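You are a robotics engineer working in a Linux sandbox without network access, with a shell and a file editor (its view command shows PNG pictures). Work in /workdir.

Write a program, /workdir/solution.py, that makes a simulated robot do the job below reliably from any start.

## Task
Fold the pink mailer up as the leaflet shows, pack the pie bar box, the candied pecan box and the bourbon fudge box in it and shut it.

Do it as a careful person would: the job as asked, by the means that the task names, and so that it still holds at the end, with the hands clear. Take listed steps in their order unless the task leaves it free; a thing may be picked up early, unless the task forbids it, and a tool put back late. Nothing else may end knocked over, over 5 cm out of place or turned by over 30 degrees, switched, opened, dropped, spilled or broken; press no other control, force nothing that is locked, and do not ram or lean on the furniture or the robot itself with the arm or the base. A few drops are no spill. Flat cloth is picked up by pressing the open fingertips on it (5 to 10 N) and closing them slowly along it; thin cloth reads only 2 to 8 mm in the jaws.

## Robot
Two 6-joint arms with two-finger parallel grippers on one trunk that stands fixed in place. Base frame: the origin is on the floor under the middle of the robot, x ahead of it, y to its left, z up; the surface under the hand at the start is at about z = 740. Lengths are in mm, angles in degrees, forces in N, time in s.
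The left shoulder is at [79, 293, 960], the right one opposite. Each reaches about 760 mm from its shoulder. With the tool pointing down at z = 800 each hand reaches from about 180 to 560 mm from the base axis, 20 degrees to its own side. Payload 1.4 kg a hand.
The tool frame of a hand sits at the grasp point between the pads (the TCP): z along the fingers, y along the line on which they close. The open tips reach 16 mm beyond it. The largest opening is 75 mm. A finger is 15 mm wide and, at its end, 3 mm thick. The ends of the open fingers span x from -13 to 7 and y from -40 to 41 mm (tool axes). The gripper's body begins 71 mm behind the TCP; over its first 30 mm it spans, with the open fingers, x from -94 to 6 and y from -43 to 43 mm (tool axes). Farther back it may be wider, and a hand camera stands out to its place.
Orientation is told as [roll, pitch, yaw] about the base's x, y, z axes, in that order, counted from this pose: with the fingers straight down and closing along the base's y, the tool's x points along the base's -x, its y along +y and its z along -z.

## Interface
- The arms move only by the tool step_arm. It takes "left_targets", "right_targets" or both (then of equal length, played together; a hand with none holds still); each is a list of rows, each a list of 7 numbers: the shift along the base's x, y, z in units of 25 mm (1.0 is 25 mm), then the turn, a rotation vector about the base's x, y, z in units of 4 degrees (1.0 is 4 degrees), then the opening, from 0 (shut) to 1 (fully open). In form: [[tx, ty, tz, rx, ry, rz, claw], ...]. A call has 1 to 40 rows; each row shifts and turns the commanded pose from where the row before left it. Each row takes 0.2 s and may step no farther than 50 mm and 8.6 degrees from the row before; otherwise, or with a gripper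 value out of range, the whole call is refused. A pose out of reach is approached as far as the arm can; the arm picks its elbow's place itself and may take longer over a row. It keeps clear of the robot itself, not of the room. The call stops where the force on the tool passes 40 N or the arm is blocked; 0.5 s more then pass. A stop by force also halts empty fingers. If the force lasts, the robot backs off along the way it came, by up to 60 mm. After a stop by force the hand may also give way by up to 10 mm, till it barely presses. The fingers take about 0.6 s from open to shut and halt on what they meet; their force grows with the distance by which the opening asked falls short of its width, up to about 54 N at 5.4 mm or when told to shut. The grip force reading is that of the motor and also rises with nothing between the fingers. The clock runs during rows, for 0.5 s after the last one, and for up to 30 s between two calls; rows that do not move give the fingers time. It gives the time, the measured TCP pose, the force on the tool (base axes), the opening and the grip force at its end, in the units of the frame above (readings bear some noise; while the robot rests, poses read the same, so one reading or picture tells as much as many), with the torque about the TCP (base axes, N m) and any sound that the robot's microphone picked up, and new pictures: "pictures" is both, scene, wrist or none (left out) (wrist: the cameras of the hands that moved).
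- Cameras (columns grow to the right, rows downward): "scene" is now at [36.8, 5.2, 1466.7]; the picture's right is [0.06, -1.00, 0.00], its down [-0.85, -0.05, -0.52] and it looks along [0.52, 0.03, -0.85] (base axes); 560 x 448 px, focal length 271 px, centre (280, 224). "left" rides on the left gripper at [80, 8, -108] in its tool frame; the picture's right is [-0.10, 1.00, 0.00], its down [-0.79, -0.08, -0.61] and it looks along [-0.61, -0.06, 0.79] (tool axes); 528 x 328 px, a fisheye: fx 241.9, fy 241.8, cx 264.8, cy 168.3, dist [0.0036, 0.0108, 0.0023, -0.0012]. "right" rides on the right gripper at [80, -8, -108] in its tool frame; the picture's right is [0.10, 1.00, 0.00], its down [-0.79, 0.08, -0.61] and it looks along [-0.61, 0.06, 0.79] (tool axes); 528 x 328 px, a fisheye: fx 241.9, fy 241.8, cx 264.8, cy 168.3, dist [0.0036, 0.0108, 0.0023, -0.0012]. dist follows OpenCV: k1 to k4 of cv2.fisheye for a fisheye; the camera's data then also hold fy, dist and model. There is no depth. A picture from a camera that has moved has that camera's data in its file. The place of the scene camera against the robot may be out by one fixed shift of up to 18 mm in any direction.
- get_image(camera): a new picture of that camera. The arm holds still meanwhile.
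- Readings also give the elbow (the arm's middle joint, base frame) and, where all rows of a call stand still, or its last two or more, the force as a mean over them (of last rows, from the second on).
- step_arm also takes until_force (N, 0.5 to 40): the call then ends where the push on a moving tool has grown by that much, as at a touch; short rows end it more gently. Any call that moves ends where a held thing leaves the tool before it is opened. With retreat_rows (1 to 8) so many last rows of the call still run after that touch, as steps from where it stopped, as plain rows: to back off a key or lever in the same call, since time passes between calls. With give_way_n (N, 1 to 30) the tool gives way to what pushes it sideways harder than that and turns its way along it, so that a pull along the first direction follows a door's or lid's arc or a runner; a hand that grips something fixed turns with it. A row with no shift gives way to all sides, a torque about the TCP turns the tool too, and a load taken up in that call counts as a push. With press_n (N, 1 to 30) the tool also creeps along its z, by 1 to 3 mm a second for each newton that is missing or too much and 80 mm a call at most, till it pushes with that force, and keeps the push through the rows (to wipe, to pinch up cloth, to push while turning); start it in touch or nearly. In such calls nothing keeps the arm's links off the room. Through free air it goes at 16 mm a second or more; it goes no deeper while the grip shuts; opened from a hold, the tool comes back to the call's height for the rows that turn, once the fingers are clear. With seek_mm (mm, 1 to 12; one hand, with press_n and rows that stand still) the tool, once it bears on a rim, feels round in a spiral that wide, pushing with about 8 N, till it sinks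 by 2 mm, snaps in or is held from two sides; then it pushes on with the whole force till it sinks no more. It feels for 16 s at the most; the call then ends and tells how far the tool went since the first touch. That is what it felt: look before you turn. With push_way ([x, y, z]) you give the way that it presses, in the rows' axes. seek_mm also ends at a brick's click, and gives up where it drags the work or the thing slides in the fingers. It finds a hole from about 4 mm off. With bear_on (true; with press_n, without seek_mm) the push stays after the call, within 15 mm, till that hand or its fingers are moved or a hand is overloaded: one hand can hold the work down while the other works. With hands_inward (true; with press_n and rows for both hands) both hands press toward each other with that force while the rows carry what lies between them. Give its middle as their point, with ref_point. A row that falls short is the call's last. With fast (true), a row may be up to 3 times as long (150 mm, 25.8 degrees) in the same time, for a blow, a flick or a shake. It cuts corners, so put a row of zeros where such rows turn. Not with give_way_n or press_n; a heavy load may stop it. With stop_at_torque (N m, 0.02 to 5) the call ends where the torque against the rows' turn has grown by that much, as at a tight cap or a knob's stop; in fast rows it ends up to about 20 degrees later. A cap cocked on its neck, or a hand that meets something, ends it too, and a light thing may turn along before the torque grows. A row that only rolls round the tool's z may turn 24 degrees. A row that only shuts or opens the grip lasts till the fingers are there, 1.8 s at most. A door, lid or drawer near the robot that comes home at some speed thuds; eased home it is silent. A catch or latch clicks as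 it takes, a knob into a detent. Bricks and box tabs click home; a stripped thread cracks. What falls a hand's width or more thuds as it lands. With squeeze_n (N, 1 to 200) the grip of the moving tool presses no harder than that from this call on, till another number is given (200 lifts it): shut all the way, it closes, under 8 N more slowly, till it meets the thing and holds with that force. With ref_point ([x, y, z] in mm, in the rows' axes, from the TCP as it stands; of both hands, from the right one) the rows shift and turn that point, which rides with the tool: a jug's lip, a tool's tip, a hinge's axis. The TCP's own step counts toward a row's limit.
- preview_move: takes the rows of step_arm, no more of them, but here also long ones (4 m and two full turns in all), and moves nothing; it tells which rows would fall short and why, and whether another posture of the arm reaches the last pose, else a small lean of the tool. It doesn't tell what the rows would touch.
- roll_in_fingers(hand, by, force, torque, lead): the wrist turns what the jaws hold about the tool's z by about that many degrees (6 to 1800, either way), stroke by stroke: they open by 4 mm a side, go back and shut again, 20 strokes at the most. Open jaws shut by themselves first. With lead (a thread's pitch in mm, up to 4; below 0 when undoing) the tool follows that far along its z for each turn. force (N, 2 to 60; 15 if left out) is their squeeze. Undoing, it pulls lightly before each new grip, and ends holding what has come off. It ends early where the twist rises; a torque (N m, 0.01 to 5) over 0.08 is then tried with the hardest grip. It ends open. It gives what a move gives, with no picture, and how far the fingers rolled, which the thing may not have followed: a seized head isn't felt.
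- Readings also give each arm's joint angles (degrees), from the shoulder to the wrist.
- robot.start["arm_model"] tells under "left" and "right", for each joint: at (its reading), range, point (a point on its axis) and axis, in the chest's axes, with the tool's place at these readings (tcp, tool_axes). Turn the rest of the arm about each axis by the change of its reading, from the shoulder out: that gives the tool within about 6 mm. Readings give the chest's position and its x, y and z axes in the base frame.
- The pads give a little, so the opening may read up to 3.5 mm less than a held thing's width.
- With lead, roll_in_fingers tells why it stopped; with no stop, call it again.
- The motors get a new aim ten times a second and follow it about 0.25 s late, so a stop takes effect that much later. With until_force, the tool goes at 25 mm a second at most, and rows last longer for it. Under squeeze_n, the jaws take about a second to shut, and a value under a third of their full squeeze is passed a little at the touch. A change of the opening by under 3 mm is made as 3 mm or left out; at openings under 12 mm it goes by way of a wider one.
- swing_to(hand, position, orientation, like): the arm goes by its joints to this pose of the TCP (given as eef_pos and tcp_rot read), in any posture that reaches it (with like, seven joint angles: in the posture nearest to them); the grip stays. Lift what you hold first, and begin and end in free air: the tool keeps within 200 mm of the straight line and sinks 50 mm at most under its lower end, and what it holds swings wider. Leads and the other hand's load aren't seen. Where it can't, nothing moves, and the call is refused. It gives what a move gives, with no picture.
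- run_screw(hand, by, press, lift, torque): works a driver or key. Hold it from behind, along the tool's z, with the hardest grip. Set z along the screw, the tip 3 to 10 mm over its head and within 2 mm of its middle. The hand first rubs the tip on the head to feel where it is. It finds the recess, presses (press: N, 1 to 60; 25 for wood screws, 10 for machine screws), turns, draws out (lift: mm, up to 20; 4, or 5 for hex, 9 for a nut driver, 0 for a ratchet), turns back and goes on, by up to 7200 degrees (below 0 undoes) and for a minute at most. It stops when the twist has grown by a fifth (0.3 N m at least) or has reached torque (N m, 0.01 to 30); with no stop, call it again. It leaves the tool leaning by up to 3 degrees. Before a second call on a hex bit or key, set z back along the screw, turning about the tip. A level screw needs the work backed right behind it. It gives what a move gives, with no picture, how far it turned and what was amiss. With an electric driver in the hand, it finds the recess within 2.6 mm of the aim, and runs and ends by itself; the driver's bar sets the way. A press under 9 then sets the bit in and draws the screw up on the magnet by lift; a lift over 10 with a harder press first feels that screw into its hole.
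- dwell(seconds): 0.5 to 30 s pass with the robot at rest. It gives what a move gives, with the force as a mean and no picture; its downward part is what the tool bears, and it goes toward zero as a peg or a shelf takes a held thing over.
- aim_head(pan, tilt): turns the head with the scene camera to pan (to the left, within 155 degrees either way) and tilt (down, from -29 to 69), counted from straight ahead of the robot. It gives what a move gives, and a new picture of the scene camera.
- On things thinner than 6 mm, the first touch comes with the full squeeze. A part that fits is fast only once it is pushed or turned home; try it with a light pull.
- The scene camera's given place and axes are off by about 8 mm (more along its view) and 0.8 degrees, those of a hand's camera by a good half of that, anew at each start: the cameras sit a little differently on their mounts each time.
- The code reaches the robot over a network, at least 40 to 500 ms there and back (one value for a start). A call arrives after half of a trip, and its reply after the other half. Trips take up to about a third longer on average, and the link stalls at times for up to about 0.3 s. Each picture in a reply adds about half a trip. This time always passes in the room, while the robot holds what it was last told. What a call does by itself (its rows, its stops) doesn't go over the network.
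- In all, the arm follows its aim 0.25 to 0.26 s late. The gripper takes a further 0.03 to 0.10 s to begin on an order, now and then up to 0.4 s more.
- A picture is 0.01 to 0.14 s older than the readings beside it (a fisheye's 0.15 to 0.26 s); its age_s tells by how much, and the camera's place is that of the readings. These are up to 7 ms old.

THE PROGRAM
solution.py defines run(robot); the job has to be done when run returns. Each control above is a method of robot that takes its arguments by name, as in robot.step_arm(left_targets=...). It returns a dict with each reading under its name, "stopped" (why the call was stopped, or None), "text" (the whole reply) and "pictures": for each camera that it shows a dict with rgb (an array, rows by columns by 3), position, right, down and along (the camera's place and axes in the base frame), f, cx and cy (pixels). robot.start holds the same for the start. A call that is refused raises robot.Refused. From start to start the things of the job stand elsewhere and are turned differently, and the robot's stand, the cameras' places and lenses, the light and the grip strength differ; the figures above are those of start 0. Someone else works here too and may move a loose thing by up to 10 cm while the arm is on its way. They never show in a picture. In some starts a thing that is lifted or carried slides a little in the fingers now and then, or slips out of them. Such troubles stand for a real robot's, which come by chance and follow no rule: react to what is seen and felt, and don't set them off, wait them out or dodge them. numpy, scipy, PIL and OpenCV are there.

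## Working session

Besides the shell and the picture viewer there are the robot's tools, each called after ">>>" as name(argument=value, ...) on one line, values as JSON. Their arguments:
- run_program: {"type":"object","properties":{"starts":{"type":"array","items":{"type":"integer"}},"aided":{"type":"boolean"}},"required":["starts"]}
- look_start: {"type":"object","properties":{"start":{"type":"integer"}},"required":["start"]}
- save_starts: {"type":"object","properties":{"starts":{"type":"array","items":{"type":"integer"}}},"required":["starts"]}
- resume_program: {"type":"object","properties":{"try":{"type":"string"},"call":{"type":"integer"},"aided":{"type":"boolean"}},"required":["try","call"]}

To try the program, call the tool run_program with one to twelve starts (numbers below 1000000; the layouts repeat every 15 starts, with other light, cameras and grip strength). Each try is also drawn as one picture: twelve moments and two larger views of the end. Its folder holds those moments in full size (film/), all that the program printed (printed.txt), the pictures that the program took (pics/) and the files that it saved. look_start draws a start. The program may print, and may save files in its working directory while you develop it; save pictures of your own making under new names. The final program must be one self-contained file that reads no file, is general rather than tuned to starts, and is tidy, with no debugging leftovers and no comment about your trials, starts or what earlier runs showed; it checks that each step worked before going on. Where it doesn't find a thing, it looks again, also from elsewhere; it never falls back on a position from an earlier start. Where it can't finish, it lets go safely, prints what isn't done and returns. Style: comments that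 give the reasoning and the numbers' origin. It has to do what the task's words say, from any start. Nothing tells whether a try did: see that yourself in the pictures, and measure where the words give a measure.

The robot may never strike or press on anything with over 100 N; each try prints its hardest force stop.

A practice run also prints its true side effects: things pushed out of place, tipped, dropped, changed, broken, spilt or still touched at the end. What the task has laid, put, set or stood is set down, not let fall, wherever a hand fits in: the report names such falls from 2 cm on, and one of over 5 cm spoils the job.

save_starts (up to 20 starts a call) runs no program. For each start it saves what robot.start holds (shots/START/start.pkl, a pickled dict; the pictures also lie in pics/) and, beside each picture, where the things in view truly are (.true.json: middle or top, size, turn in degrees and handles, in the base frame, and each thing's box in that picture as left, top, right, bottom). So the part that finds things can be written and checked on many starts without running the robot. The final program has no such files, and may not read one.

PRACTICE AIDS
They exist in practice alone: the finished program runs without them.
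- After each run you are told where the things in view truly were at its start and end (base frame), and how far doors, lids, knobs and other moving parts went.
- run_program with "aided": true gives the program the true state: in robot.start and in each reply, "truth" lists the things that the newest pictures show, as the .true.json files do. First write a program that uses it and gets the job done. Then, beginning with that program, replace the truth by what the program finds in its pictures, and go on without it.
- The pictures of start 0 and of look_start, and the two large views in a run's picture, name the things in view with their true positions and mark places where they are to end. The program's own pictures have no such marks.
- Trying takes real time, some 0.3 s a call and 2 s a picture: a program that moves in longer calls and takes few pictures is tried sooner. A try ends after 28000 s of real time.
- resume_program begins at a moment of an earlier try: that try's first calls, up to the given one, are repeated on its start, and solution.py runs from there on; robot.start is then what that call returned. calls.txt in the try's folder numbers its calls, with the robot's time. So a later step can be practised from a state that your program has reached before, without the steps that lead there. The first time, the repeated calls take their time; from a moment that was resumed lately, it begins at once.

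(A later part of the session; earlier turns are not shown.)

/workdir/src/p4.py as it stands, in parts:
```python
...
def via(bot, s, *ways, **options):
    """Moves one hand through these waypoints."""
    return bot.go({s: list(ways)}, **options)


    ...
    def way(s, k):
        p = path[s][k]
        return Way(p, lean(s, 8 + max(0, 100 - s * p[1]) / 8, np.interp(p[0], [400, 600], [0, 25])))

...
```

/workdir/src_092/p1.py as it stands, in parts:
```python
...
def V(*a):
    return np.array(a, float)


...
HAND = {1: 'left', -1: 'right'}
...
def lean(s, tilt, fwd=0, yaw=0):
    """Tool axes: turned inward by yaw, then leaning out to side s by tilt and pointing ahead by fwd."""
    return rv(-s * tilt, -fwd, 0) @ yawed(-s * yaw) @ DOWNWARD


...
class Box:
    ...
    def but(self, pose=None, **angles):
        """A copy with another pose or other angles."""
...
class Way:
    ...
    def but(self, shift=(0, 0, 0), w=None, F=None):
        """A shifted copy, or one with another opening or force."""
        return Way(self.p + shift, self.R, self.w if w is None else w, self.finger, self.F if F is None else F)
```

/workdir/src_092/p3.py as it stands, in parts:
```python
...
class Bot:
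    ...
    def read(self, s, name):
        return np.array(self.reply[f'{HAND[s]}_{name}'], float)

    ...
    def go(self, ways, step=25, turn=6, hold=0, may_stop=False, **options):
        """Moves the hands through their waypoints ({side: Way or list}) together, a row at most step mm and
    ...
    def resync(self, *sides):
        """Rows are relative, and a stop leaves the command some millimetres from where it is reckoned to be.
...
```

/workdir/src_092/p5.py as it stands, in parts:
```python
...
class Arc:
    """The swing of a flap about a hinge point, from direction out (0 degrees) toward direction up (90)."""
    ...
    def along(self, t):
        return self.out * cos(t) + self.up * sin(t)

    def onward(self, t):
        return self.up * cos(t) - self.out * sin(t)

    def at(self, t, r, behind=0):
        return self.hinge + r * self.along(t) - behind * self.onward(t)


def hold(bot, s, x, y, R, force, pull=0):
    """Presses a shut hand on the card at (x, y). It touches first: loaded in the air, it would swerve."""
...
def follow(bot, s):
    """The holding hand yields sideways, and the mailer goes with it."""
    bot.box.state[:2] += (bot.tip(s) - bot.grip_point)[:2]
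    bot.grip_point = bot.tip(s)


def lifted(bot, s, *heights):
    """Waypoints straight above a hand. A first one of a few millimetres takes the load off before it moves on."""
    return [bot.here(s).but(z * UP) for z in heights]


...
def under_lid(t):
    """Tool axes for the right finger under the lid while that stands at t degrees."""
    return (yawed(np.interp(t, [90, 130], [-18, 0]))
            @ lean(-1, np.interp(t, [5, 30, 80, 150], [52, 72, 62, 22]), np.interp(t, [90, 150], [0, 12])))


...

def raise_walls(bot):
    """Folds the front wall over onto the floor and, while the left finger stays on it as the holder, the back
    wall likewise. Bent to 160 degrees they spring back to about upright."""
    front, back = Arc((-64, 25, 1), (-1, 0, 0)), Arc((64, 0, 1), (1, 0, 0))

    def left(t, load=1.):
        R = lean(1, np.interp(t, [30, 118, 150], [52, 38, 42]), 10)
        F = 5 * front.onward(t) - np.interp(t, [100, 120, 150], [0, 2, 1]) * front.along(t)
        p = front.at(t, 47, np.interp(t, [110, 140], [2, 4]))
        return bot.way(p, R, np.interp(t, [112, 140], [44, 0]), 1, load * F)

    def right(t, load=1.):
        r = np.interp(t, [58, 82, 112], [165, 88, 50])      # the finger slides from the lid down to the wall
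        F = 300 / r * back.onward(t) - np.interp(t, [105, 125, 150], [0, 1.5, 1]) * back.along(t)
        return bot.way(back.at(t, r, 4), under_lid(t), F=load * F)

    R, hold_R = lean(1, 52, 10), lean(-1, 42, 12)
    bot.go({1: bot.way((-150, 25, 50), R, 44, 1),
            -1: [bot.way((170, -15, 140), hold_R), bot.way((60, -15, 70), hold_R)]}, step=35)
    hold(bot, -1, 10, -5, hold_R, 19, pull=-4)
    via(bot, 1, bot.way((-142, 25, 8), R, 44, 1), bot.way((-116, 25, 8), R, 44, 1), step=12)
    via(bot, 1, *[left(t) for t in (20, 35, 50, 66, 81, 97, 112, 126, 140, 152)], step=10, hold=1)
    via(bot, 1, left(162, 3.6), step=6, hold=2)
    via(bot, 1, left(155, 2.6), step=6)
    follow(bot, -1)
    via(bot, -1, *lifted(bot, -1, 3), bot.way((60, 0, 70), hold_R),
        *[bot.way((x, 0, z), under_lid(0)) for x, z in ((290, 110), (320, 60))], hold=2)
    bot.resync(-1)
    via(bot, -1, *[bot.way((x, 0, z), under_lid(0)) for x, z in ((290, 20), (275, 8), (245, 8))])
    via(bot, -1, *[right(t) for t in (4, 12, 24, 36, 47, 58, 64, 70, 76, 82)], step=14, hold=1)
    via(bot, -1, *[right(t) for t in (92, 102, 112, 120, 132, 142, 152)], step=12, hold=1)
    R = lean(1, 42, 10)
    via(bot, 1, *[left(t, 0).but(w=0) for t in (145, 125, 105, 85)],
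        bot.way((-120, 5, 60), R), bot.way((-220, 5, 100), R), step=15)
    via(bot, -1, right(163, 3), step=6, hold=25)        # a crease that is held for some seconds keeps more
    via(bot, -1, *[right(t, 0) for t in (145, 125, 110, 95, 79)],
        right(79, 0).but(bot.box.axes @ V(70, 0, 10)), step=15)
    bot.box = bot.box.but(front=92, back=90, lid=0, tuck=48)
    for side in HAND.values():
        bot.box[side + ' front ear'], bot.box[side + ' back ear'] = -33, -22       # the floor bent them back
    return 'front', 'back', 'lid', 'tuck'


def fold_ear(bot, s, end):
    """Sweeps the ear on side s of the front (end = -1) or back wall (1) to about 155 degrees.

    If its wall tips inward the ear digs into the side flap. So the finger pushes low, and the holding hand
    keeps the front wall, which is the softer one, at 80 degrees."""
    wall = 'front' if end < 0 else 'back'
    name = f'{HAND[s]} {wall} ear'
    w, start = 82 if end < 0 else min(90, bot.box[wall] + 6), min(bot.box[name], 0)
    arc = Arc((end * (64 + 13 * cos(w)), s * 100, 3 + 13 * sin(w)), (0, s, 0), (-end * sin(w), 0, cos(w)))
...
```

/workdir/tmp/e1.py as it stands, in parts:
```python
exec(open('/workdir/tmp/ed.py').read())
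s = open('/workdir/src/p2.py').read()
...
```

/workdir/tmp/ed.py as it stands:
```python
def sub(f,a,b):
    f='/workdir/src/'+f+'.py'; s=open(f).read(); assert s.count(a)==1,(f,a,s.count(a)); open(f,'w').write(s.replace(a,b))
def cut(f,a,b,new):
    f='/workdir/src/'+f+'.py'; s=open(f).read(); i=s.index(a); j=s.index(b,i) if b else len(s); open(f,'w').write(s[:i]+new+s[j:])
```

```bash
cd /workdir && cat > tmp/e2.py <<'E'
exec(open('/workdir/tmp/ed.py').read())
cut('p5', 'def raise_walls', 'def fold_ear', '''def raise_walls(bot):
    """Folds the front wall over onto the floor and, while the left finger stays on it as the holder, the back
    wall likewise. Bent to 160 degrees they spring back to about upright.

    As the holder the left hand lies low, since the lid comes down on it. Both fingers let go together, so that
    the walls' pushes cancel and the mailer stays where it is."""
    front, back = Arc((-64, 25, 1), (-1, 0, 0)), Arc((64, 0, 1), (1, 0, 0))
    low = lean(1, 60, 10)

    def left(t, load=1., R=None):
        F = 5 * front.onward(t) - np.interp(t, [100, 120, 150], [0, 2, 1]) * front.along(t)
        p = front.at(t, 47, np.interp(t, [110, 140], [2, 4]))
        if R is not None:
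            return bot.way(p, R, F=load * F)
        R = lean(1, np.interp(t, [30, 118, 150], [52, 38, 42]), 10)
        return bot.way(p, R, np.interp(t, [112, 140], [44, 0]), 1, load * F)

    def right(t, load=1.):
        r = np.interp(t, [58, 82, 112], [165, 88, 52])      # the finger slides from the lid down to the wall
        F = 300 / r * back.onward(t) - np.interp(t, [105, 125, 150], [0, 1.5, 1]) * back.along(t)
        return bot.way(back.at(t, r, 4), under_lid(t), F=load * F)

    R, hold_R = lean(1, 52, 10), lean(-1, 42, 12)
    bot.go({1: bot.way((-150, 25, 50), R, 44, 1),
            -1: [bot.way((170, -15, 140), hold_R), bot.way((60, -15, 70), hold_R)]}, step=35)
    hold(bot, -1, 10, -5, hold_R, 19, pull=-4)
    via(bot, 1, bot.way((-142, 25, 8), R, 44, 1), bot.way((-116, 25, 8), R, 44, 1), step=12)
    via(bot, 1, *[left(t) for t in (20, 35, 50, 66, 81, 97, 112, 126, 140, 152)], step=10, hold=1)
    via(bot, 1, left(162, 3.6), step=6, hold=2)
    via(bot, 1, left(155, 2.6, low), step=6, turn=3)
    follow(bot, -1)
    via(bot, -1, *lifted(bot, -1, 3), bot.way((60, 0, 70), hold_R),
        *[bot.way((x, 0, z), under_lid(0)) for x, z in ((290, 110), (320, 60))], hold=2)
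    bot.resync(-1)
    via(bot, -1, *[bot.way((x, 0, z), under_lid(0)) for x, z in ((290, 20), (275, 8), (245, 8))])
    via(bot, -1, *[right(t) for t in (4, 12, 24, 36, 47, 58, 64, 70, 76, 82)], step=14, hold=1)
    via(bot, -1, *[right(t) for t in (92, 102, 112, 120, 132, 142, 152)], step=12, hold=1)
    via(bot, -1, right(163, 3), step=6, hold=25)        # a crease that is held for some seconds keeps more
    bot.go({1: [left(t, 0, low) for t in (150, 135, 120, 102, 85)] + [bot.way((-150, 15, 70), low)],
            -1: [right(t, 0) for t in (145, 125, 110, 95, 79)] + [right(79, 0).but(bot.box.axes @ V(70, 0, 10))]},
           step=12)
    bot.box = bot.box.but(front=92, back=90, lid=0, tuck=48)
    for side in HAND.values():
        bot.box[side + ' front ear'], bot.box[side + ' back ear'] = -33, -22       # the floor bent them back
    return 'front', 'back', 'lid', 'tuck'


''')
E
python3 tmp/e2.py; ./mk "" && OMP_NUM_THREADS=1 python3 dev/dry2.py 4 q; cat tmp/ge.out; ./mk "CHEAT=False; FILM=('raise_walls',); SPLIT=('raise_walls',); STOP=lambda b: b.box['back']>45" 092/221 93
```

```text
   park bou 528,-297,168 27 -> 380,-415,0
   park pie 386,239,52 27 -> 500,415,0
  ! crease_tuck:1287 ARMS 27@12 /13
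time 795 calls 299
```

>>> resume_program(try="092_start221", call=93, aided=true)

```text
start 221: the program ran to its end; ended at 357 s after 43 calls; force stops 0; side effects: none; picture: runs/094_start221/film.png
truly, at the start (base frame, mm): pink mailer middle [459.0, 104.0, 741.0], turned -45.0 degrees; pie bar box middle [402.0, 491.0, 750.0], turned 166.0 degrees; pink mailer inside top [462.0, 106.0, 743.0], turned -45.0 degrees; candied pecan box middle [571.0, 464.0, 750.0], turned 81.0 degrees; bourbon fudge box middle [499.0, -405.0, 750.0], turned 1.0 degrees; pink mailer front wall middle [392.0, 36.0, 741.0], turned to 0.0 degrees (shut 90.0, open 0.0); pink mailer left front ear middle [302.0, 128.0, 741.0], turned to -0.0 degrees (shut 90.0, open 0.0); pink mailer right front ear middle [483.0, -54.0, 741.0], turned to -0.0 degrees (shut 90.0, open 0.0); pink mailer left outer wall middle [364.0, 199.0, 741.0], turned to 0.0 degrees (shut 90.0, open 0.0); pink mailer left wall top middle [339.0, 224.0, 741.0], turned to 0.0 degrees (shut 90.0, open 0.0); pink mailer right outer wall middle [554.0, 8.0, 741.0], turned to 0.0 degrees (shut 90.0, open 0.0); pink mailer left inner wall middle [315.0, 248.0, 741.0], turned to 0.0 degrees (shut 90.0, open 0.0); pink mailer right wall top middle [579.0, -17.0, 741.0], turned to 0.0 degrees (shut 90.0, open 0.0); pink mailer back wall middle [527.0, 171.0, 741.0], turned to -0.0 degrees (shut 90.0, open 0.0); pink mailer right inner wall middle [603.0, -41.0, 741.0], turned to 0.0 degrees (shut 90.0, open 0.0); pink mailer left back ear middle [435.0, 261.0, 741.0], turned to 0.0 degrees (shut 90.0, open 0.0)
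truly, at the end (base frame, mm): pink mailer middle [408.0, 40.0, 741.0], turned -180.0 degrees; pie bar box middle [402.0, 491.0, 750.0], turned 166.0 degrees; pink mailer inside top [408.0, 36.0, 743.0], turned -180.0 degrees; candied pecan box middle [571.0, 464.0, 750.0], turned 81.0 degrees; bourbon fudge box middle [397.0, -405.0, 750.0], turned 91.0 degrees; pink mailer tuck flap middle [408.0, -15.0, 950.0], turned to 44.1 degrees (shut 90.0, open 0.0); pink mailer lid middle [408.0, -30.0, 867.0], turned to -0.6 degrees (shut 90.0, open 0.0); pink mailer front wall middle [407.0, 101.0, 773.0], turned to 95.2 degrees (shut 90.0, open 0.0); pink mailer right lid wing middle [293.0, -31.0, 868.0], turned to 0.1 degrees (shut 90.0, open 0.0); pink mailer right front ear middle [284.0, 118.0, 773.0], turned to -37.0 degrees (shut 90.0, open 0.0); pink mailer left lid wing middle [524.0, -29.0, 868.0], turned to 0.2 degrees (shut 90.0, open 0.0); pink mailer left front ear middle [530.0, 119.0, 773.0], turned to -37.0 degrees (shut 90.0, open 0.0); pink mailer back wall middle [408.0, -25.0, 773.0], turned to 87.4 degrees (shut 90.0, open 0.0); pink mailer right back ear middle [281.0, -33.0, 771.0], turned to -15.2 degrees (shut 90.0, open 0.0); pink mailer left back ear middle [536.0, -32.0, 771.0], turned to -15.2 degrees (shut 90.0, open 0.0); pink mailer right outer wall middle [273.0, 39.0, 742.0], turned to 0.0 degrees (shut 90.0, open 0.0)
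truly, parts that move: pink mailer front wall turns from 90 (shut) to 0 (open) degrees: 0 at the start, 0 to 159.2 on the way, 95.2 at the end; pink mailer left front ear turns from 90 (shut) to 0 (open) degrees: -0 at the start, -68.3 to -0 on the way, -37 at the end; pink mailer right front ear turns from 90 (shut) to 0 (open) degrees: -0 at the start, -68.3 to 0.2 on the way, -37 at the end; pink mailer left outer wall turns from 90 (shut) to 0 (open) degrees: 0 at the start, 0 to 0.5 on the way, 0 at the end; pink mailer left wall top turns from 90 (shut) to 0 (open) degrees: 0 at the start, 0 to 0.2 on the way, 0.1 at the end; pink mailer right outer wall turns from 90 (shut) to 0 (open) degrees: 0 at the start, 0 to 0.5 on the way, 0 at the end; pink mailer left inner wall turns from 90 (shut) to 0 (open) degrees: 0 at the start, 0 to 0 on the way, 0 at the end; pink mailer right wall top turns from 90 (shut) to 0 (open) degrees: 0 at the start, 0 to 0.3 on the way, 0.3 at the end
```

```bash
cd /workdir && cat runs/094_start221/trace.txt | cut -c1-200 | sed -n 18,60p; cat tmp/ge.out
```

```text
108 raise_walls:1342 l[-29,20,39]F[-1,1,6]w0 M[407,39,-89] fr136 li6 Lfe-2 Rfe-2
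109 raise_walls:1342 l[-24,20,33]F[-5,-2,12]w0 M[407,39,-89] fr143 li6 Lfe-16 Rfe-16
110 raise_walls:1343 l[-20,19,20]F[1,1,14]w0 M[407,39,-89] fr158 li6 Lfe-65 Rfe-65
111 raise_walls:1344 l[-26,24,19]F[0,2,9]w0
112 raise_walls:1346 r[9,-13,7]F[1,-0,-0]w0 M[407,39,-89] fr158 li6 Lfe-68 Rfe-68
113 raise_walls:1346 r[61,-5,67]F[-0,-0,-2]w0 M[407,39,-89] fr158 li6 Lfe-66 Rfe-66
114 raise_walls:1346 r[292,-3,108]F[-2,-2,0]w0 M[407,39,-89] fr158 li6 tu56 Lfe-66 Rfe-66
115 raise_walls:1346 r[322,-2,59]F[-2,-3,-0]w0 M[407,39,-89] fr158 li6 tu56 Lfe-66 Rfe-66
116 raise_walls:1349 r[245,-2,6]F[2,2,-2]w0
117 raise_walls:1350 r[235,-3,7]F[4,2,-2]w0 M[408,41,-89] fr159 li10 tu56 Lfe-67 Rfe-67
118 raise_walls:1350 r[230,-2,29]F[2,3,-2]w0 M[408,41,-89] fr159 ba5 li14 tu56 Lfe-67 Rfe-67
119 raise_walls:1350 r[220,-2,61]F[1,3,-3]w0 M[407,41,-89] fr159 ba11 li19 tu56 Lfe-67 Rfe-67
120 raise_walls:1350 r[204,-3,90]F[2,1,-3]w0 M[407,41,-89]t1 fr159 ba17 li23 tu56 Lfe-68 Rfe-68
121 raise_walls:1350 r[183,-3,118]F[2,1,-2]w0 M[407,41,-89]t1 fr159 ba29 li23 tu56 Lfe-68 Rfe-68
122 raise_walls:1350 r[158,-3,138]F[3,4,-2]w0 M[407,41,-89] fr159 ba40 li23 tu56 Lfe-68 Rfe-68
123 raise_walls:1350 r[135,-3,131]F[4,0,1]w0 M[407,41,-89] fr159 ba48 li23 tu56 Lfe-68 Rfe-68
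124 raise_walls:1350 r[114,-6,119]F[2,1,1]w0 M[407,41,-89] fr159 ba55 li22 tu56 Lfe-68 Rfe-68
125 raise_walls:1350 r[96,-6,104]F[3,-2,1]w0 M[407,41,-89] fr159 ba64 li19 tu56 Lfe-68 Rfe-68
126 raise_walls:1350 r[82,-5,89]F[3,2,-1]w0 M[407,41,-89] fr159 ba73 li16 tu56 Lfe-68 Rfe-68
127 raise_walls:1351 r[66,-4,80]F[3,-1,1]w0 M[407,41,-89] fr159 ba84 li14 tu56 Lfe-68 Rfe-68
128 raise_walls:1351 r[55,-4,67]F[5,-2,2]w0 M[407,41,-89] fr159 ba95 li12 tu56 Lfe-68 Rfe-68
129 raise_walls:1351 r[48,-4,54]F[3,-1,2]w0 M[407,41,-89] fr159 ba105 li11 tu56 Lfe-68 Rfe-68
130 raise_walls:1351 r[46,-6,45]F[5,-3,3]w0 M[407,41,-89] fr159 ba109 li11 tu56 Lfe-68 Rfe-68
131 raise_walls:1351 r[39,-5,39]F[5,-3,3]w0 M[407,42,-89] fr159 ba123 li11 tu56 Lfe-68 Rfe-68
132 raise_walls:1351 r[32,-6,34]F[5,-2,6]w0 M[407,42,-89] fr159 ba133 li5 tu54 Lfe-68 Rfe-68
133 raise_walls:1351 r[29,-6,31]F[8,-2,14]w0 M[407,42,-89] fr159 ba138 tu48 Lfe-68 Lbe-3 Rfe-68 Rbe-3
134 raise_walls:1352 r[25,-8,21]F[7,0,26]w0 M[407,42,-89] fr159 ba150 li-15 tu38 Lfe-68 Lbe-35 Rfe-68 Rbe-35
135 raise_walls:1353 l[-151,15,69]F[1,0,-1]w0 r[156,-2,103]F[0,3,-3]w0
136 survey:862 l[-222,-24,221]F[-1,2,-1]w0 r[285,-13,220]F[-1,3,1]w0 M[408,40,-90] fr95 ba87 tu44 Lfe-37 Lbe-15 Rfe-37 Rbe-15
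136 scan M[402,32,-91] fr92 ba84 li6 tu42
136 scan M[402,34,-91] fr98 ba84 li6 tu35
== 136 raise_walls M[408,40,-90] fr95 ba87 tu44 Lfe-37 Lbe-15 Rfe-37 Rbe-15 | m0.94 e[-2,2,0] tu-7
```

```bash
cd /workdir && cat > tmp/e3.py <<'E'
exec(open('/workdir/tmp/ed.py').read())
sub('p5', "low = lean(1, 60, 10)", "low = lean(1, 66, 10)")
sub('p5', "[165, 88, 52])", "[165, 88, 56])")
E
python3 tmp/e3.py; ./mk "" && OMP_NUM_THREADS=1 python3 dev/dry2.py 4 q; cat tmp/ge.out; ./mk "CHEAT=False; FILM=('raise_walls',); STOP=lambda b: b.box['back']>45"
```

```text
   park bou 528,-297,168 27 -> 380,-415,0
   park pie 386,239,52 27 -> 500,415,0
  ! crease_tuck:1287 ARMS 27@12 /13
time 793 calls 299
```

>>> run_program(starts=[221,222,206,213,214,217], aided=true)

```text
start 221: the program ran to its end; ended at 312 s after 103 calls; force stops 0; side effects: none; picture: runs/095_start221/film.png
truly, at the start (base frame, mm): pink mailer middle [459.0, 104.0, 741.0], turned -45.0 degrees; pie bar box middle [402.0, 491.0, 750.0], turned 166.0 degrees; pink mailer inside top [462.0, 106.0, 743.0], turned -45.0 degrees; candied pecan box middle [571.0, 464.0, 750.0], turned 81.0 degrees; bourbon fudge box middle [499.0, -405.0, 750.0], turned 1.0 degrees; pink mailer front wall middle [392.0, 36.0, 741.0], turned to 0.0 degrees (shut 90.0, open 0.0); pink mailer left front ear middle [302.0, 128.0, 741.0], turned to -0.0 degrees (shut 90.0, open 0.0); pink mailer right front ear middle [483.0, -54.0, 741.0], turned to -0.0 degrees (shut 90.0, open 0.0); pink mailer left outer wall middle [364.0, 199.0, 741.0], turned to 0.0 degrees (shut 90.0, open 0.0); pink mailer left wall top middle [339.0, 224.0, 741.0], turned to 0.0 degrees (shut 90.0, open 0.0); pink mailer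 right outer wall middle [554.0, 8.0, 741.0], turned to 0.0 degrees (shut 90.0, open 0.0); pink mailer left inner wall middle [315.0, 248.0, 741.0], turned to 0.0 degrees (shut 90.0, open 0.0); pink mailer right wall top middle [579.0, -17.0, 741.0], turned to 0.0 degrees (shut 90.0, open 0.0); pink mailer back wall middle [527.0, 171.0, 741.0], turned to -0.0 degrees (shut 90.0, open 0.0); pink mailer right inner wall middle [603.0, -41.0, 741.0], turned to 0.0 degrees (shut 90.0, open 0.0); pink mailer left back ear middle [435.0, 261.0, 741.0], turned to 0.0 degrees (shut 90.0, open 0.0)
truly, at the end (base frame, mm): pink mailer middle [403.0, 38.0, 741.0], turned -178.0 degrees; pie bar box middle [402.0, 491.0, 750.0], turned 166.0 degrees; pink mailer inside top [403.0, 34.0, 743.0], turned -178.0 degrees; candied pecan box middle [571.0, 464.0, 750.0], turned 81.0 degrees; bourbon fudge box middle [396.0, -405.0, 750.0], turned 90.0 degrees; pink mailer tuck flap middle [404.0, -9.0, 949.0], turned to 45.3 degrees (shut 90.0, open 0.0); pink mailer lid middle [405.0, -28.0, 867.0], turned to -0.1 degrees (shut 90.0, open 0.0); pink mailer front wall middle [402.0, 99.0, 773.0], turned to 95.4 degrees (shut 90.0, open 0.0); pink mailer right lid wing middle [290.0, -31.0, 868.0], turned to -0.6 degrees (shut 90.0, open 0.0); pink mailer right front ear middle [279.0, 114.0, 773.0], turned to -37.9 degrees (shut 90.0, open 0.0); pink mailer left lid wing middle [520.0, -25.0, 868.0], turned to -0.6 degrees (shut 90.0, open 0.0); pink mailer left front ear middle [524.0, 120.0, 773.0], turned to -37.9 degrees (shut 90.0, open 0.0); pink mailer back wall middle [405.0, -26.0, 773.0], turned to 89.2 degrees (shut 90.0, open 0.0); pink mailer right back ear middle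 [279.0, -40.0, 772.0], turned to -21.4 degrees (shut 90.0, open 0.0); pink mailer left back ear middle [532.0, -33.0, 772.0], turned to -21.4 degrees (shut 90.0, open 0.0); pink mailer right outer wall middle [268.0, 35.0, 741.0], turned to 0.0 degrees (shut 90.0, open 0.0)
truly, parts that move: pink mailer front wall turns from 90 (shut) to 0 (open) degrees: 0 at the start, -0.2 to 159.4 on the way, 95.4 at the end; pink mailer left front ear turns from 90 (shut) to 0 (open) degrees: -0 at the start, -70.2 to 0.1 on the way, -37.9 at the end; pink mailer right front ear turns from 90 (shut) to 0 (open) degrees: -0 at the start, -70.2 to 0.3 on the way, -37.9 at the end; pink mailer left outer wall turns from 90 (shut) to 0 (open) degrees: 0 at the start, 0 to 0.9 on the way, 0 at the end; pink mailer left wall top turns from 90 (shut) to 0 (open) degrees: 0 at the start, 0 to 0.2 on the way, 0.1 at the end; pink mailer right outer wall turns from 90 (shut) to 0 (open) degrees: 0 at the start, -0.1 to 1 on the way, 0 at the end; pink mailer left inner wall turns from 90 (shut) to 0 (open) degrees: 0 at the start, 0 to 0 on the way, 0 at the end; pink mailer right wall top turns from 90 (shut) to 0 (open) degrees: 0 at the start, 0 to 0.5 on the way, 0.3 at the end
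  ! 25 lower:1003 stopped in row 7 (right hand): the force on the tool changed by as much as was asked; the commanded

start 222: the program ran to its end; ended at 368 s after 113 calls; force stops 0; side effects: none; picture: runs/095_start222/film.png
truly, at the start (base frame, mm): pink mailer middle [363.0, -15.0, 741.0], turned -134.0 degrees; pie bar box middle [307.0, 307.0, 750.0], turned -144.0 degrees; pink mailer inside top [366.0, -18.0, 743.0], turned -134.0 degrees; candied pecan box middle [537.0, 256.0, 750.0], turned 6.0 degrees; bourbon fudge box middle [426.0, -349.0, 750.0], turned 167.0 degrees; pink mailer left front ear middle [384.0, 143.0, 741.0], turned to -0.0 degrees (shut 90.0, open 0.0); pink mailer left outer wall middle [456.0, 83.0, 741.0], turned to 0.0 degrees (shut 90.0, open 0.0); pink mailer front wall middle [294.0, 51.0, 741.0], turned to 0.0 degrees (shut 90.0, open 0.0); pink mailer left wall top middle [480.0, 108.0, 741.0], turned to 0.0 degrees (shut 90.0, open 0.0); pink mailer left inner wall middle [504.0, 133.0, 741.0], turned to 0.0 degrees (shut 90.0, open 0.0); pink mailer right outer wall middle [270.0, -113.0, 741.0], turned to 0.0 degrees (shut 90.0, open 0.0); pink mailer right wall top middle [246.0, -138.0, 741.0], turned to 0.0 degrees (shut 90.0, open 0.0); pink mailer right front ear middle [206.0, -43.0, 741.0], turned to -0.0 degrees (shut 90.0, open 0.0); pink mailer right inner wall middle [222.0, -163.0, 741.0], turned to 0.0 degrees (shut 90.0, open 0.0); pink mailer right back ear middle [343.0, -173.0, 741.0], turned to 0.0 degrees (shut 90.0, open 0.0); pink mailer left back ear middle [520.0, 13.0, 741.0], turned to 0.0 degrees (shut 90.0, open 0.0)
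truly, at the end (base frame, mm): pink mailer middle [401.0, 31.0, 741.0], turned 180.0 degrees; pie bar box middle [379.0, 408.0, 750.0], turned -91.0 degrees; pink mailer inside top [401.0, 27.0, 743.0], turned 180.0 degrees; candied pecan box middle [500.0, 407.0, 750.0], turned 89.0 degrees; bourbon fudge box middle [376.0, -418.0, 750.0], turned 91.0 degrees; pink mailer tuck flap middle [401.0, -12.0, 949.0], turned to 44.6 degrees (shut 90.0, open 0.0); pink mailer lid middle [401.0, -32.0, 867.0], turned to -1.8 degrees (shut 90.0, open 0.0); pink mailer front wall middle [402.0, 92.0, 773.0], turned to 95.5 degrees (shut 90.0, open 0.0); pink mailer right front ear middle [279.0, 110.0, 773.0], turned to -37.3 degrees (shut 90.0, open 0.0); pink mailer right lid wing middle [285.0, -31.0, 868.0], turned to -1.2 degrees (shut 90.0, open 0.0); pink mailer left front ear middle [524.0, 109.0, 773.0], turned to -37.3 degrees (shut 90.0, open 0.0); pink mailer left lid wing middle [516.0, -33.0, 868.0], turned to -1.2 degrees (shut 90.0, open 0.0); pink mailer back wall middle [401.0, -32.0, 773.0], turned to 91.5 degrees (shut 90.0, open 0.0); pink mailer right back ear middle [275.0, -45.0, 772.0], turned to -27.9 degrees (shut 90.0, open 0.0); pink mailer left back ear middle [526.0, -46.0, 772.0], turned to -27.9 degrees (shut 90.0, open 0.0); pink mailer right outer wall middle [266.0, 32.0, 742.0], turned to 0.0 degrees (shut 90.0, open 0.0)
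truly, parts that move: pink mailer left front ear turns from 90 (shut) to 0 (open) degrees: -0 at the start, -68.7 to -0 on the way, -37.3 at the end; pink mailer left outer wall turns from 90 (shut) to 0 (open) degrees: 0 at the start, 0 to 0.4 on the way, 0 at the end; pink mailer front wall turns from 90 (shut) to 0 (open) degrees: 0 at the start, 0 to 159.6 on the way, 95.5 at the end; pink mailer left wall top turns from 90 (shut) to 0 (open) degrees: 0 at the start, 0 to 0 on the way, -0 at the end; pink mailer left inner wall turns from 90 (shut) to 0 (open) degrees: 0 at the start, 0 to 0 on the way, 0 at the end; pink mailer right outer wall turns from 90 (shut) to 0 (open) degrees: 0 at the start, -0.1 to 0.5 on the way, 0 at the end; pink mailer right wall top turns from 90 (shut) to 0 (open) degrees: 0 at the start, 0 to 0 on the way, 0 at the end; pink mailer right front ear turns from 90 (shut) to 0 (open) degrees: -0 at the start, -68.7 to 0.1 on the way, -37.3 at the end
  ! 25 lower:1003 stopped in row 8 (right hand): the force on the tool changed by as much as was asked; the commanded 
  ! 36 lower:1003 stopped in row 7 (left hand): the force on the tool changed by as much as was asked; the commanded p
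  ! 47 lower:1003 stopped in row 7 (left hand): the force on the tool changed by as much as was asked; the commanded p

start 206: the program ran to its end; ended at 329 s after 101 calls; force stops 0; side effects: none; picture: runs/095_start206/film.png
truly, at the start (base frame, mm): pink mailer middle [459.0, 104.0, 741.0], turned -45.0 degrees; pie bar box middle [402.0, 491.0, 750.0], turned 166.0 degrees; pink mailer inside top [462.0, 106.0, 743.0], turned -45.0 degrees; candied pecan box middle [571.0, 464.0, 750.0], turned 81.0 degrees; bourbon fudge box middle [499.0, -405.0, 750.0], turned 1.0 degrees; pink mailer front wall middle [392.0, 36.0, 741.0], turned to 0.0 degrees (shut 90.0, open 0.0); pink mailer left front ear middle [302.0, 128.0, 741.0], turned to -0.0 degrees (shut 90.0, open 0.0); pink mailer right front ear middle [483.0, -54.0, 741.0], turned to -0.0 degrees (shut 90.0, open 0.0); pink mailer left outer wall middle [364.0, 199.0, 741.0], turned to 0.0 degrees (shut 90.0, open 0.0); pink mailer left wall top middle [339.0, 224.0, 741.0], turned to 0.0 degrees (shut 90.0, open 0.0); pink mailer left inner wall middle [315.0, 248.0, 741.0], turned to 0.0 degrees (shut 90.0, open 0.0); pink mailer right outer wall middle [554.0, 8.0, 741.0], turned to 0.0 degrees (shut 90.0, open 0.0); pink mailer right wall top middle [579.0, -17.0, 741.0], turned to 0.0 degrees (shut 90.0, open 0.0); pink mailer back wall middle [527.0, 171.0, 741.0], turned to -0.0 degrees (shut 90.0, open 0.0); pink mailer left back ear middle [435.0, 261.0, 741.0], turned to 0.0 degrees (shut 90.0, open 0.0); pink mailer right inner wall middle [603.0, -41.0, 741.0], turned to 0.0 degrees (shut 90.0, open 0.0)
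truly, at the end (base frame, mm): pink mailer middle [404.0, 32.0, 741.0], turned -179.0 degrees; pie bar box middle [402.0, 491.0, 750.0], turned 166.0 degrees; pink mailer inside top [404.0, 28.0, 743.0], turned -179.0 degrees; candied pecan box middle [571.0, 464.0, 750.0], turned 81.0 degrees; bourbon fudge box middle [394.0, -406.0, 750.0], turned 91.0 degrees; pink mailer tuck flap middle [405.0, -11.0, 949.0], turned to 46.1 degrees (shut 90.0, open 0.0); pink mailer lid middle [405.0, -31.0, 867.0], turned to -1.2 degrees (shut 90.0, open 0.0); pink mailer right lid wing middle [289.0, -33.0, 868.0], turned to -1.3 degrees (shut 90.0, open 0.0); pink mailer front wall middle [403.0, 93.0, 773.0], turned to 96.0 degrees (shut 90.0, open 0.0); pink mailer right front ear middle [281.0, 110.0, 773.0], turned to -39.1 degrees (shut 90.0, open 0.0); pink mailer left lid wing middle [520.0, -30.0, 868.0], turned to -1.3 degrees (shut 90.0, open 0.0); pink mailer left front ear middle [525.0, 112.0, 773.0], turned to -39.1 degrees (shut 90.0, open 0.0); pink mailer back wall middle [405.0, -31.0, 773.0], turned to 90.9 degrees (shut 90.0, open 0.0); pink mailer right back ear middle [279.0, -45.0, 772.0], turned to -26.2 degrees (shut 90.0, open 0.0); pink mailer left back ear middle [531.0, -43.0, 772.0], turned to -26.2 degrees (shut 90.0, open 0.0); pink mailer right outer wall middle [269.0, 31.0, 742.0], turned to 0.0 degrees (shut 90.0, open 0.0)
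truly, parts that move: pink mailer front wall turns from 90 (shut) to 0 (open) degrees: 0 at the start, -0.2 to 160.3 on the way, 96 at the end; pink mailer left front ear turns from 90 (shut) to 0 (open) degrees: -0 at the start, -72.4 to 0.1 on the way, -39.1 at the end; pink mailer right front ear turns from 90 (shut) to 0 (open) degrees: -0 at the start, -72.4 to 0.2 on the way, -39.1 at the end; pink mailer left outer wall turns from 90 (shut) to 0 (open) degrees: 0 at the start, -0.1 to 1 on the way, 0.1 at the end; pink mailer left wall top turns from 90 (shut) to 0 (open) degrees: 0 at the start, 0 to 0.4 on the way, 0.2 at the end; pink mailer left inner wall turns from 90 (shut) to 0 (open) degrees: 0 at the start, 0 to 0 on the way, 0 at the end; pink mailer right outer wall turns from 90 (shut) to 0 (open) degrees: 0 at the start, -0.1 to 1.1 on the way, 0 at the end; pink mailer right wall top turns from 90 (shut) to 0 (open) degrees: 0 at the start, 0 to 0.3 on the way, 0.2 at the end
  ! 25 lower:1003 stopped in row 7 (right hand): the force on the tool changed by as much as was asked; the commanded

start 213: the program ran to its end; ended at 361 s after 122 calls; force stops 0; side effects: none; picture: runs/095_start213/film.png
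truly, at the start (base frame, mm): pink mailer middle [358.0, 141.0, 741.0], turned -97.0 degrees; pie bar box middle [598.0, 341.0, 750.0], turned -14.0 degrees; pink mailer inside top [362.0, 141.0, 743.0], turned -97.0 degrees; candied pecan box middle [505.0, 542.0, 750.0], turned -119.0 degrees; bourbon fudge box middle [289.0, -182.0, 750.0], turned 113.0 degrees; pink mailer left front ear middle [279.0, 280.0, 741.0], turned to -0.0 degrees (shut 90.0, open 0.0); pink mailer left outer wall middle [374.0, 275.0, 741.0], turned to 0.0 degrees (shut 90.0, open 0.0); pink mailer left wall top middle [378.0, 310.0, 741.0], turned to 0.0 degrees (shut 90.0, open 0.0); pink mailer left inner wall middle [382.0, 344.0, 741.0], turned to 0.0 degrees (shut 90.0, open 0.0); pink mailer right front ear middle [249.0, 25.0, 741.0], turned to -0.0 degrees (shut 90.0, open 0.0); pink mailer right wall top middle [338.0, -27.0, 741.0], turned to 0.0 degrees (shut 90.0, open 0.0); pink mailer right outer wall middle [342.0, 7.0, 741.0], turned to 0.0 degrees (shut 90.0, open 0.0); pink mailer right inner wall middle [334.0, -61.0, 741.0], turned to 0.0 degrees (shut 90.0, open 0.0); pink mailer front wall middle [263.0, 152.0, 741.0], turned to 0.0 degrees (shut 90.0, open 0.0); pink mailer left back ear middle [467.0, 258.0, 741.0], turned to 0.0 degrees (shut 90.0, open 0.0); pink mailer right back ear middle [437.0, 3.0, 741.0], turned to 0.0 degrees (shut 90.0, open 0.0)
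truly, at the end (base frame, mm): pink mailer middle [413.0, 22.0, 741.0], turned 178.0 degrees; pie bar box middle [510.0, 408.0, 750.0], turned 89.0 degrees; pink mailer inside top [413.0, 18.0, 743.0], turned 178.0 degrees; candied pecan box middle [505.0, 542.0, 750.0], turned -119.0 degrees; bourbon fudge box middle [377.0, -422.0, 750.0], turned 90.0 degrees; pink mailer tuck flap middle [412.0, -24.0, 950.0], turned to 43.8 degrees (shut 90.0, open 0.0); pink mailer lid middle [411.0, -43.0, 867.0], turned to -0.2 degrees (shut 90.0, open 0.0); pink mailer right lid wing middle [295.0, -39.0, 868.0], turned to -1.3 degrees (shut 90.0, open 0.0); pink mailer right front ear middle [294.0, 106.0, 773.0], turned to -37.5 degrees (shut 90.0, open 0.0); pink mailer front wall middle [416.0, 83.0, 773.0], turned to 95.0 degrees (shut 90.0, open 0.0); pink mailer left lid wing middle [526.0, -48.0, 868.0], turned to -1.3 degrees (shut 90.0, open 0.0); pink mailer left front ear middle [539.0, 96.0, 773.0], turned to -37.4 degrees (shut 90.0, open 0.0); pink mailer back wall middle [411.0, -42.0, 773.0], turned to 89.6 degrees (shut 90.0, open 0.0); pink mailer right back ear middle [284.0, -48.0, 772.0], turned to -23.2 degrees (shut 90.0, open 0.0); pink mailer left back ear middle [537.0, -58.0, 772.0], turned to -23.2 degrees (shut 90.0, open 0.0); pink mailer right outer wall middle [279.0, 28.0, 742.0], turned to 0.0 degrees (shut 90.0, open 0.0)
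truly, parts that move: pink mailer left front ear turns from 90 (shut) to 0 (open) degrees: -0 at the start, -67.7 to 0.1 on the way, -37.4 at the end; pink mailer left outer wall turns from 90 (shut) to 0 (open) degrees: 0 at the start, -0.1 to 0.6 on the way, 0 at the end; pink mailer left wall top turns from 90 (shut) to 0 (open) degrees: 0 at the start, -0.1 to 0.5 on the way, 0.3 at the end; pink mailer left inner wall turns from 90 (shut) to 0 (open) degrees: 0 at the start, 0 to 0.2 on the way, 0.2 at the end; pink mailer right front ear turns from 90 (shut) to 0 (open) degrees: -0 at the start, -67.7 to 0.1 on the way, -37.5 at the end; pink mailer right wall top turns from 90 (shut) to 0 (open) degrees: 0 at the start, 0 to 0 on the way, -0 at the end; pink mailer right outer wall turns from 90 (shut) to 0 (open) degrees: 0 at the start, 0 to 0.6 on the way, 0 at the end; pink mailer right inner wall turns from 90 (shut) to 0 (open) degrees: 0 at the start, 0 to 0 on the way, 0 at the end
  ! 31 lower:1003 stopped in row 8 (left hand): the force on the tool changed by as much as was asked; the commanded p

start 214: the program ran to its end; ended at 411 s after 103 calls; force stops 0; side effects: none; picture: runs/095_start214/film.png
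truly, at the start (base frame, mm): pink mailer middle [428.0, -13.0, 741.0], turned -130.0 degrees; pie bar box middle [386.0, 239.0, 750.0], turned -38.0 degrees; pink mailer inside top [431.0, -16.0, 743.0], turned -130.0 degrees; candied pecan box middle [382.0, 495.0, 750.0], turned 92.0 degrees; bourbon fudge box middle [528.0, -297.0, 750.0], turned 78.0 degrees; pink mailer right front ear middle [273.0, -52.0, 741.0], turned to -0.0 degrees (shut 90.0, open 0.0); pink mailer right wall top middle [320.0, -144.0, 741.0], turned to 0.0 degrees (shut 90.0, open 0.0); pink mailer right outer wall middle [342.0, -117.0, 741.0], turned to 0.0 degrees (shut 90.0, open 0.0); pink mailer right inner wall middle [298.0, -171.0, 741.0], turned to 0.0 degrees (shut 90.0, open 0.0); pink mailer front wall middle [355.0, 48.0, 741.0], turned to 0.0 degrees (shut 90.0, open 0.0); pink mailer left front ear middle [437.0, 146.0, 741.0], turned to -0.0 degrees (shut 90.0, open 0.0); pink mailer right back ear middle [419.0, -172.0, 741.0], turned to 0.0 degrees (shut 90.0, open 0.0); pink mailer back wall middle [502.0, -74.0, 741.0], turned to -0.0 degrees (shut 90.0, open 0.0); pink mailer left outer wall middle [514.0, 91.0, 741.0], turned to 0.0 degrees (shut 90.0, open 0.0); pink mailer left wall top middle [536.0, 118.0, 741.0], turned to 0.0 degrees (shut 90.0, open 0.0); pink mailer right lid wing middle [502.0, -224.0, 741.0], turned to 0.0 degrees (shut 90.0, open 0.0)
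truly, at the end (base frame, mm): pink mailer middle [410.0, 30.0, 741.0], turned 179.0 degrees; pie bar box middle [382.0, 412.0, 750.0], turned -90.0 degrees; pink mailer inside top [410.0, 26.0, 743.0], turned 179.0 degrees; candied pecan box middle [382.0, 495.0, 750.0], turned 92.0 degrees; bourbon fudge box middle [378.0, -414.0, 750.0], turned 90.0 degrees; pink mailer tuck flap middle [410.0, -17.0, 949.0], turned to 45.2 degrees (shut 90.0, open 0.0); pink mailer lid middle [409.0, -36.0, 867.0], turned to -0.5 degrees (shut 90.0, open 0.0); pink mailer front wall middle [411.0, 91.0, 773.0], turned to 95.4 degrees (shut 90.0, open 0.0); pink mailer right lid wing middle [294.0, -34.0, 868.0], turned to -0.8 degrees (shut 90.0, open 0.0); pink mailer right front ear middle [289.0, 111.0, 773.0], turned to -38.1 degrees (shut 90.0, open 0.0); pink mailer left lid wing middle [525.0, -38.0, 868.0], turned to -0.8 degrees (shut 90.0, open 0.0); pink mailer left front ear middle [534.0, 107.0, 773.0], turned to -38.1 degrees (shut 90.0, open 0.0); pink mailer back wall middle [409.0, -34.0, 773.0], turned to 89.5 degrees (shut 90.0, open 0.0); pink mailer right back ear middle [283.0, -44.0, 772.0], turned to -23.4 degrees (shut 90.0, open 0.0); pink mailer left back ear middle [535.0, -48.0, 772.0], turned to -23.4 degrees (shut 90.0, open 0.0); pink mailer right outer wall middle [275.0, 32.0, 741.0], turned to 0.0 degrees (shut 90.0, open 0.0)
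truly, parts that move: pink mailer right front ear turns from 90 (shut) to 0 (open) degrees: -0 at the start, -68.5 to 0.2 on the way, -38.1 at the end; pink mailer right wall top turns from 90 (shut) to 0 (open) degrees: 0 at the start, 0 to 0 on the way, -0 at the end; pink mailer right outer wall turns from 90 (shut) to 0 (open) degrees: 0 at the start, -0.1 to 1.1 on the way, 0 at the end; pink mailer right inner wall turns from 90 (shut) to 0 (open) degrees: 0 at the start, 0 to 0 on the way, 0 at the end; pink mailer front wall turns from 90 (shut) to 0 (open) degrees: 0 at the start, 0 to 159.3 on the way, 95.4 at the end; pink mailer left front ear turns from 90 (shut) to 0 (open) degrees: -0 at the start, -68.5 to -0 on the way, -38.1 at the end; pink mailer right back ear turns from 90 (shut) to 0 (open) degrees: 0 at the start, -50.7 to 0.1 on the way, -23.4 at the end; pink mailer back wall turns from 90 (shut) to 0 (open) degrees: -0 at the start, -0.9 to 154.5 on the way, 89.5 at the end
  ! 25 lower:1003 stopped in row 8 (right hand): the force on the tool changed by as much as was asked; the commanded

start 217: the program ran to its end; ended at 278 s after 101 calls; force stops 0; side effects: none; picture: runs/095_start217/film.png
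truly, at the start (base frame, mm): pink mailer middle [439.0, 204.0, 741.0], turned -107.0 degrees; pie bar box middle [289.0, 406.0, 750.0], turned -24.0 degrees; pink mailer inside top [442.0, 203.0, 743.0], turned -107.0 degrees; candied pecan box middle [604.0, 510.0, 750.0], turned -102.0 degrees; bourbon fudge box middle [612.0, -178.0, 750.0], turned 111.0 degrees; pink mailer right inner wall middle [377.0, 9.0, 741.0], turned to 0.0 degrees (shut 90.0, open 0.0); pink mailer right wall top middle [388.0, 42.0, 741.0], turned to 0.0 degrees (shut 90.0, open 0.0); pink mailer right front ear middle [310.0, 110.0, 741.0], turned to -0.0 degrees (shut 90.0, open 0.0); pink mailer right outer wall middle [398.0, 75.0, 741.0], turned to 0.0 degrees (shut 90.0, open 0.0); pink mailer front wall middle [348.0, 233.0, 741.0], turned to 0.0 degrees (shut 90.0, open 0.0); pink mailer right back ear middle [490.0, 53.0, 741.0], turned to 0.0 degrees (shut 90.0, open 0.0); pink mailer left front ear middle [387.0, 355.0, 741.0], turned to -0.0 degrees (shut 90.0, open 0.0); pink mailer left outer wall middle [479.0, 333.0, 741.0], turned to 0.0 degrees (shut 90.0, open 0.0); pink mailer left wall top middle [490.0, 366.0, 741.0], turned to 0.0 degrees (shut 90.0, open 0.0); pink mailer right lid wing middle [586.0, 37.0, 741.0], turned to 0.0 degrees (shut 90.0, open 0.0); pink mailer back wall middle [530.0, 176.0, 741.0], turned to -0.0 degrees (shut 90.0, open 0.0)
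truly, at the end (base frame, mm): pink mailer middle [410.0, 38.0, 741.0], turned -179.0 degrees; pie bar box middle [289.0, 406.0, 750.0], turned -24.0 degrees; pink mailer inside top [410.0, 34.0, 743.0], turned -179.0 degrees; candied pecan box middle [604.0, 510.0, 750.0], turned -102.0 degrees; bourbon fudge box middle [385.0, -413.0, 750.0], turned 89.0 degrees; pink mailer tuck flap middle [410.0, -10.0, 950.0], turned to 44.2 degrees (shut 90.0, open 0.0); pink mailer lid middle [410.0, -28.0, 867.0], turned to -0.2 degrees (shut 90.0, open 0.0); pink mailer front wall middle [409.0, 99.0, 773.0], turned to 95.9 degrees (shut 90.0, open 0.0); pink mailer right front ear middle [287.0, 116.0, 773.0], turned to -40.0 degrees (shut 90.0, open 0.0); pink mailer right lid wing middle [295.0, -29.0, 868.0], turned to -1.4 degrees (shut 90.0, open 0.0); pink mailer left lid wing middle [526.0, -27.0, 868.0], turned to -1.4 degrees (shut 90.0, open 0.0); pink mailer left front ear middle [531.0, 119.0, 773.0], turned to -40.0 degrees (shut 90.0, open 0.0); pink mailer back wall middle [410.0, -26.0, 773.0], turned to 89.2 degrees (shut 90.0, open 0.0); pink mailer right back ear middle [284.0, -38.0, 772.0], turned to -22.1 degrees (shut 90.0, open 0.0); pink mailer left back ear middle [537.0, -36.0, 772.0], turned to -22.1 degrees (shut 90.0, open 0.0); pink mailer right outer wall middle [275.0, 37.0, 742.0], turned to 0.0 degrees (shut 90.0, open 0.0)
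truly, parts that move: pink mailer right inner wall turns from 90 (shut) to 0 (open) degrees: 0 at the start, 0 to 0 on the way, -0 at the end; pink mailer right wall top turns from 90 (shut) to 0 (open) degrees: 0 at the start, 0 to 0 on the way, -0 at the end; pink mailer right front ear turns from 90 (shut) to 0 (open) degrees: -0 at the start, -71 to 0.2 on the way, -40 at the end; pink mailer right outer wall turns from 90 (shut) to 0 (open) degrees: 0 at the start, -0.1 to 1 on the way, 0 at the end; pink mailer front wall turns from 90 (shut) to 0 (open) degrees: 0 at the start, 0 to 160.3 on the way, 95.9 at the end; pink mailer right back ear turns from 90 (shut) to 0 (open) degrees: 0 at the start, -49.3 to 0.4 on the way, -22.1 at the end; pink mailer left front ear turns from 90 (shut) to 0 (open) degrees: -0 at the start, -71 to 0.1 on the way, -40 at the end; pink mailer left outer wall turns from 90 (shut) to 0 (open) degrees: 0 at the start, 0 to 1 on the way, 0 at the end
```

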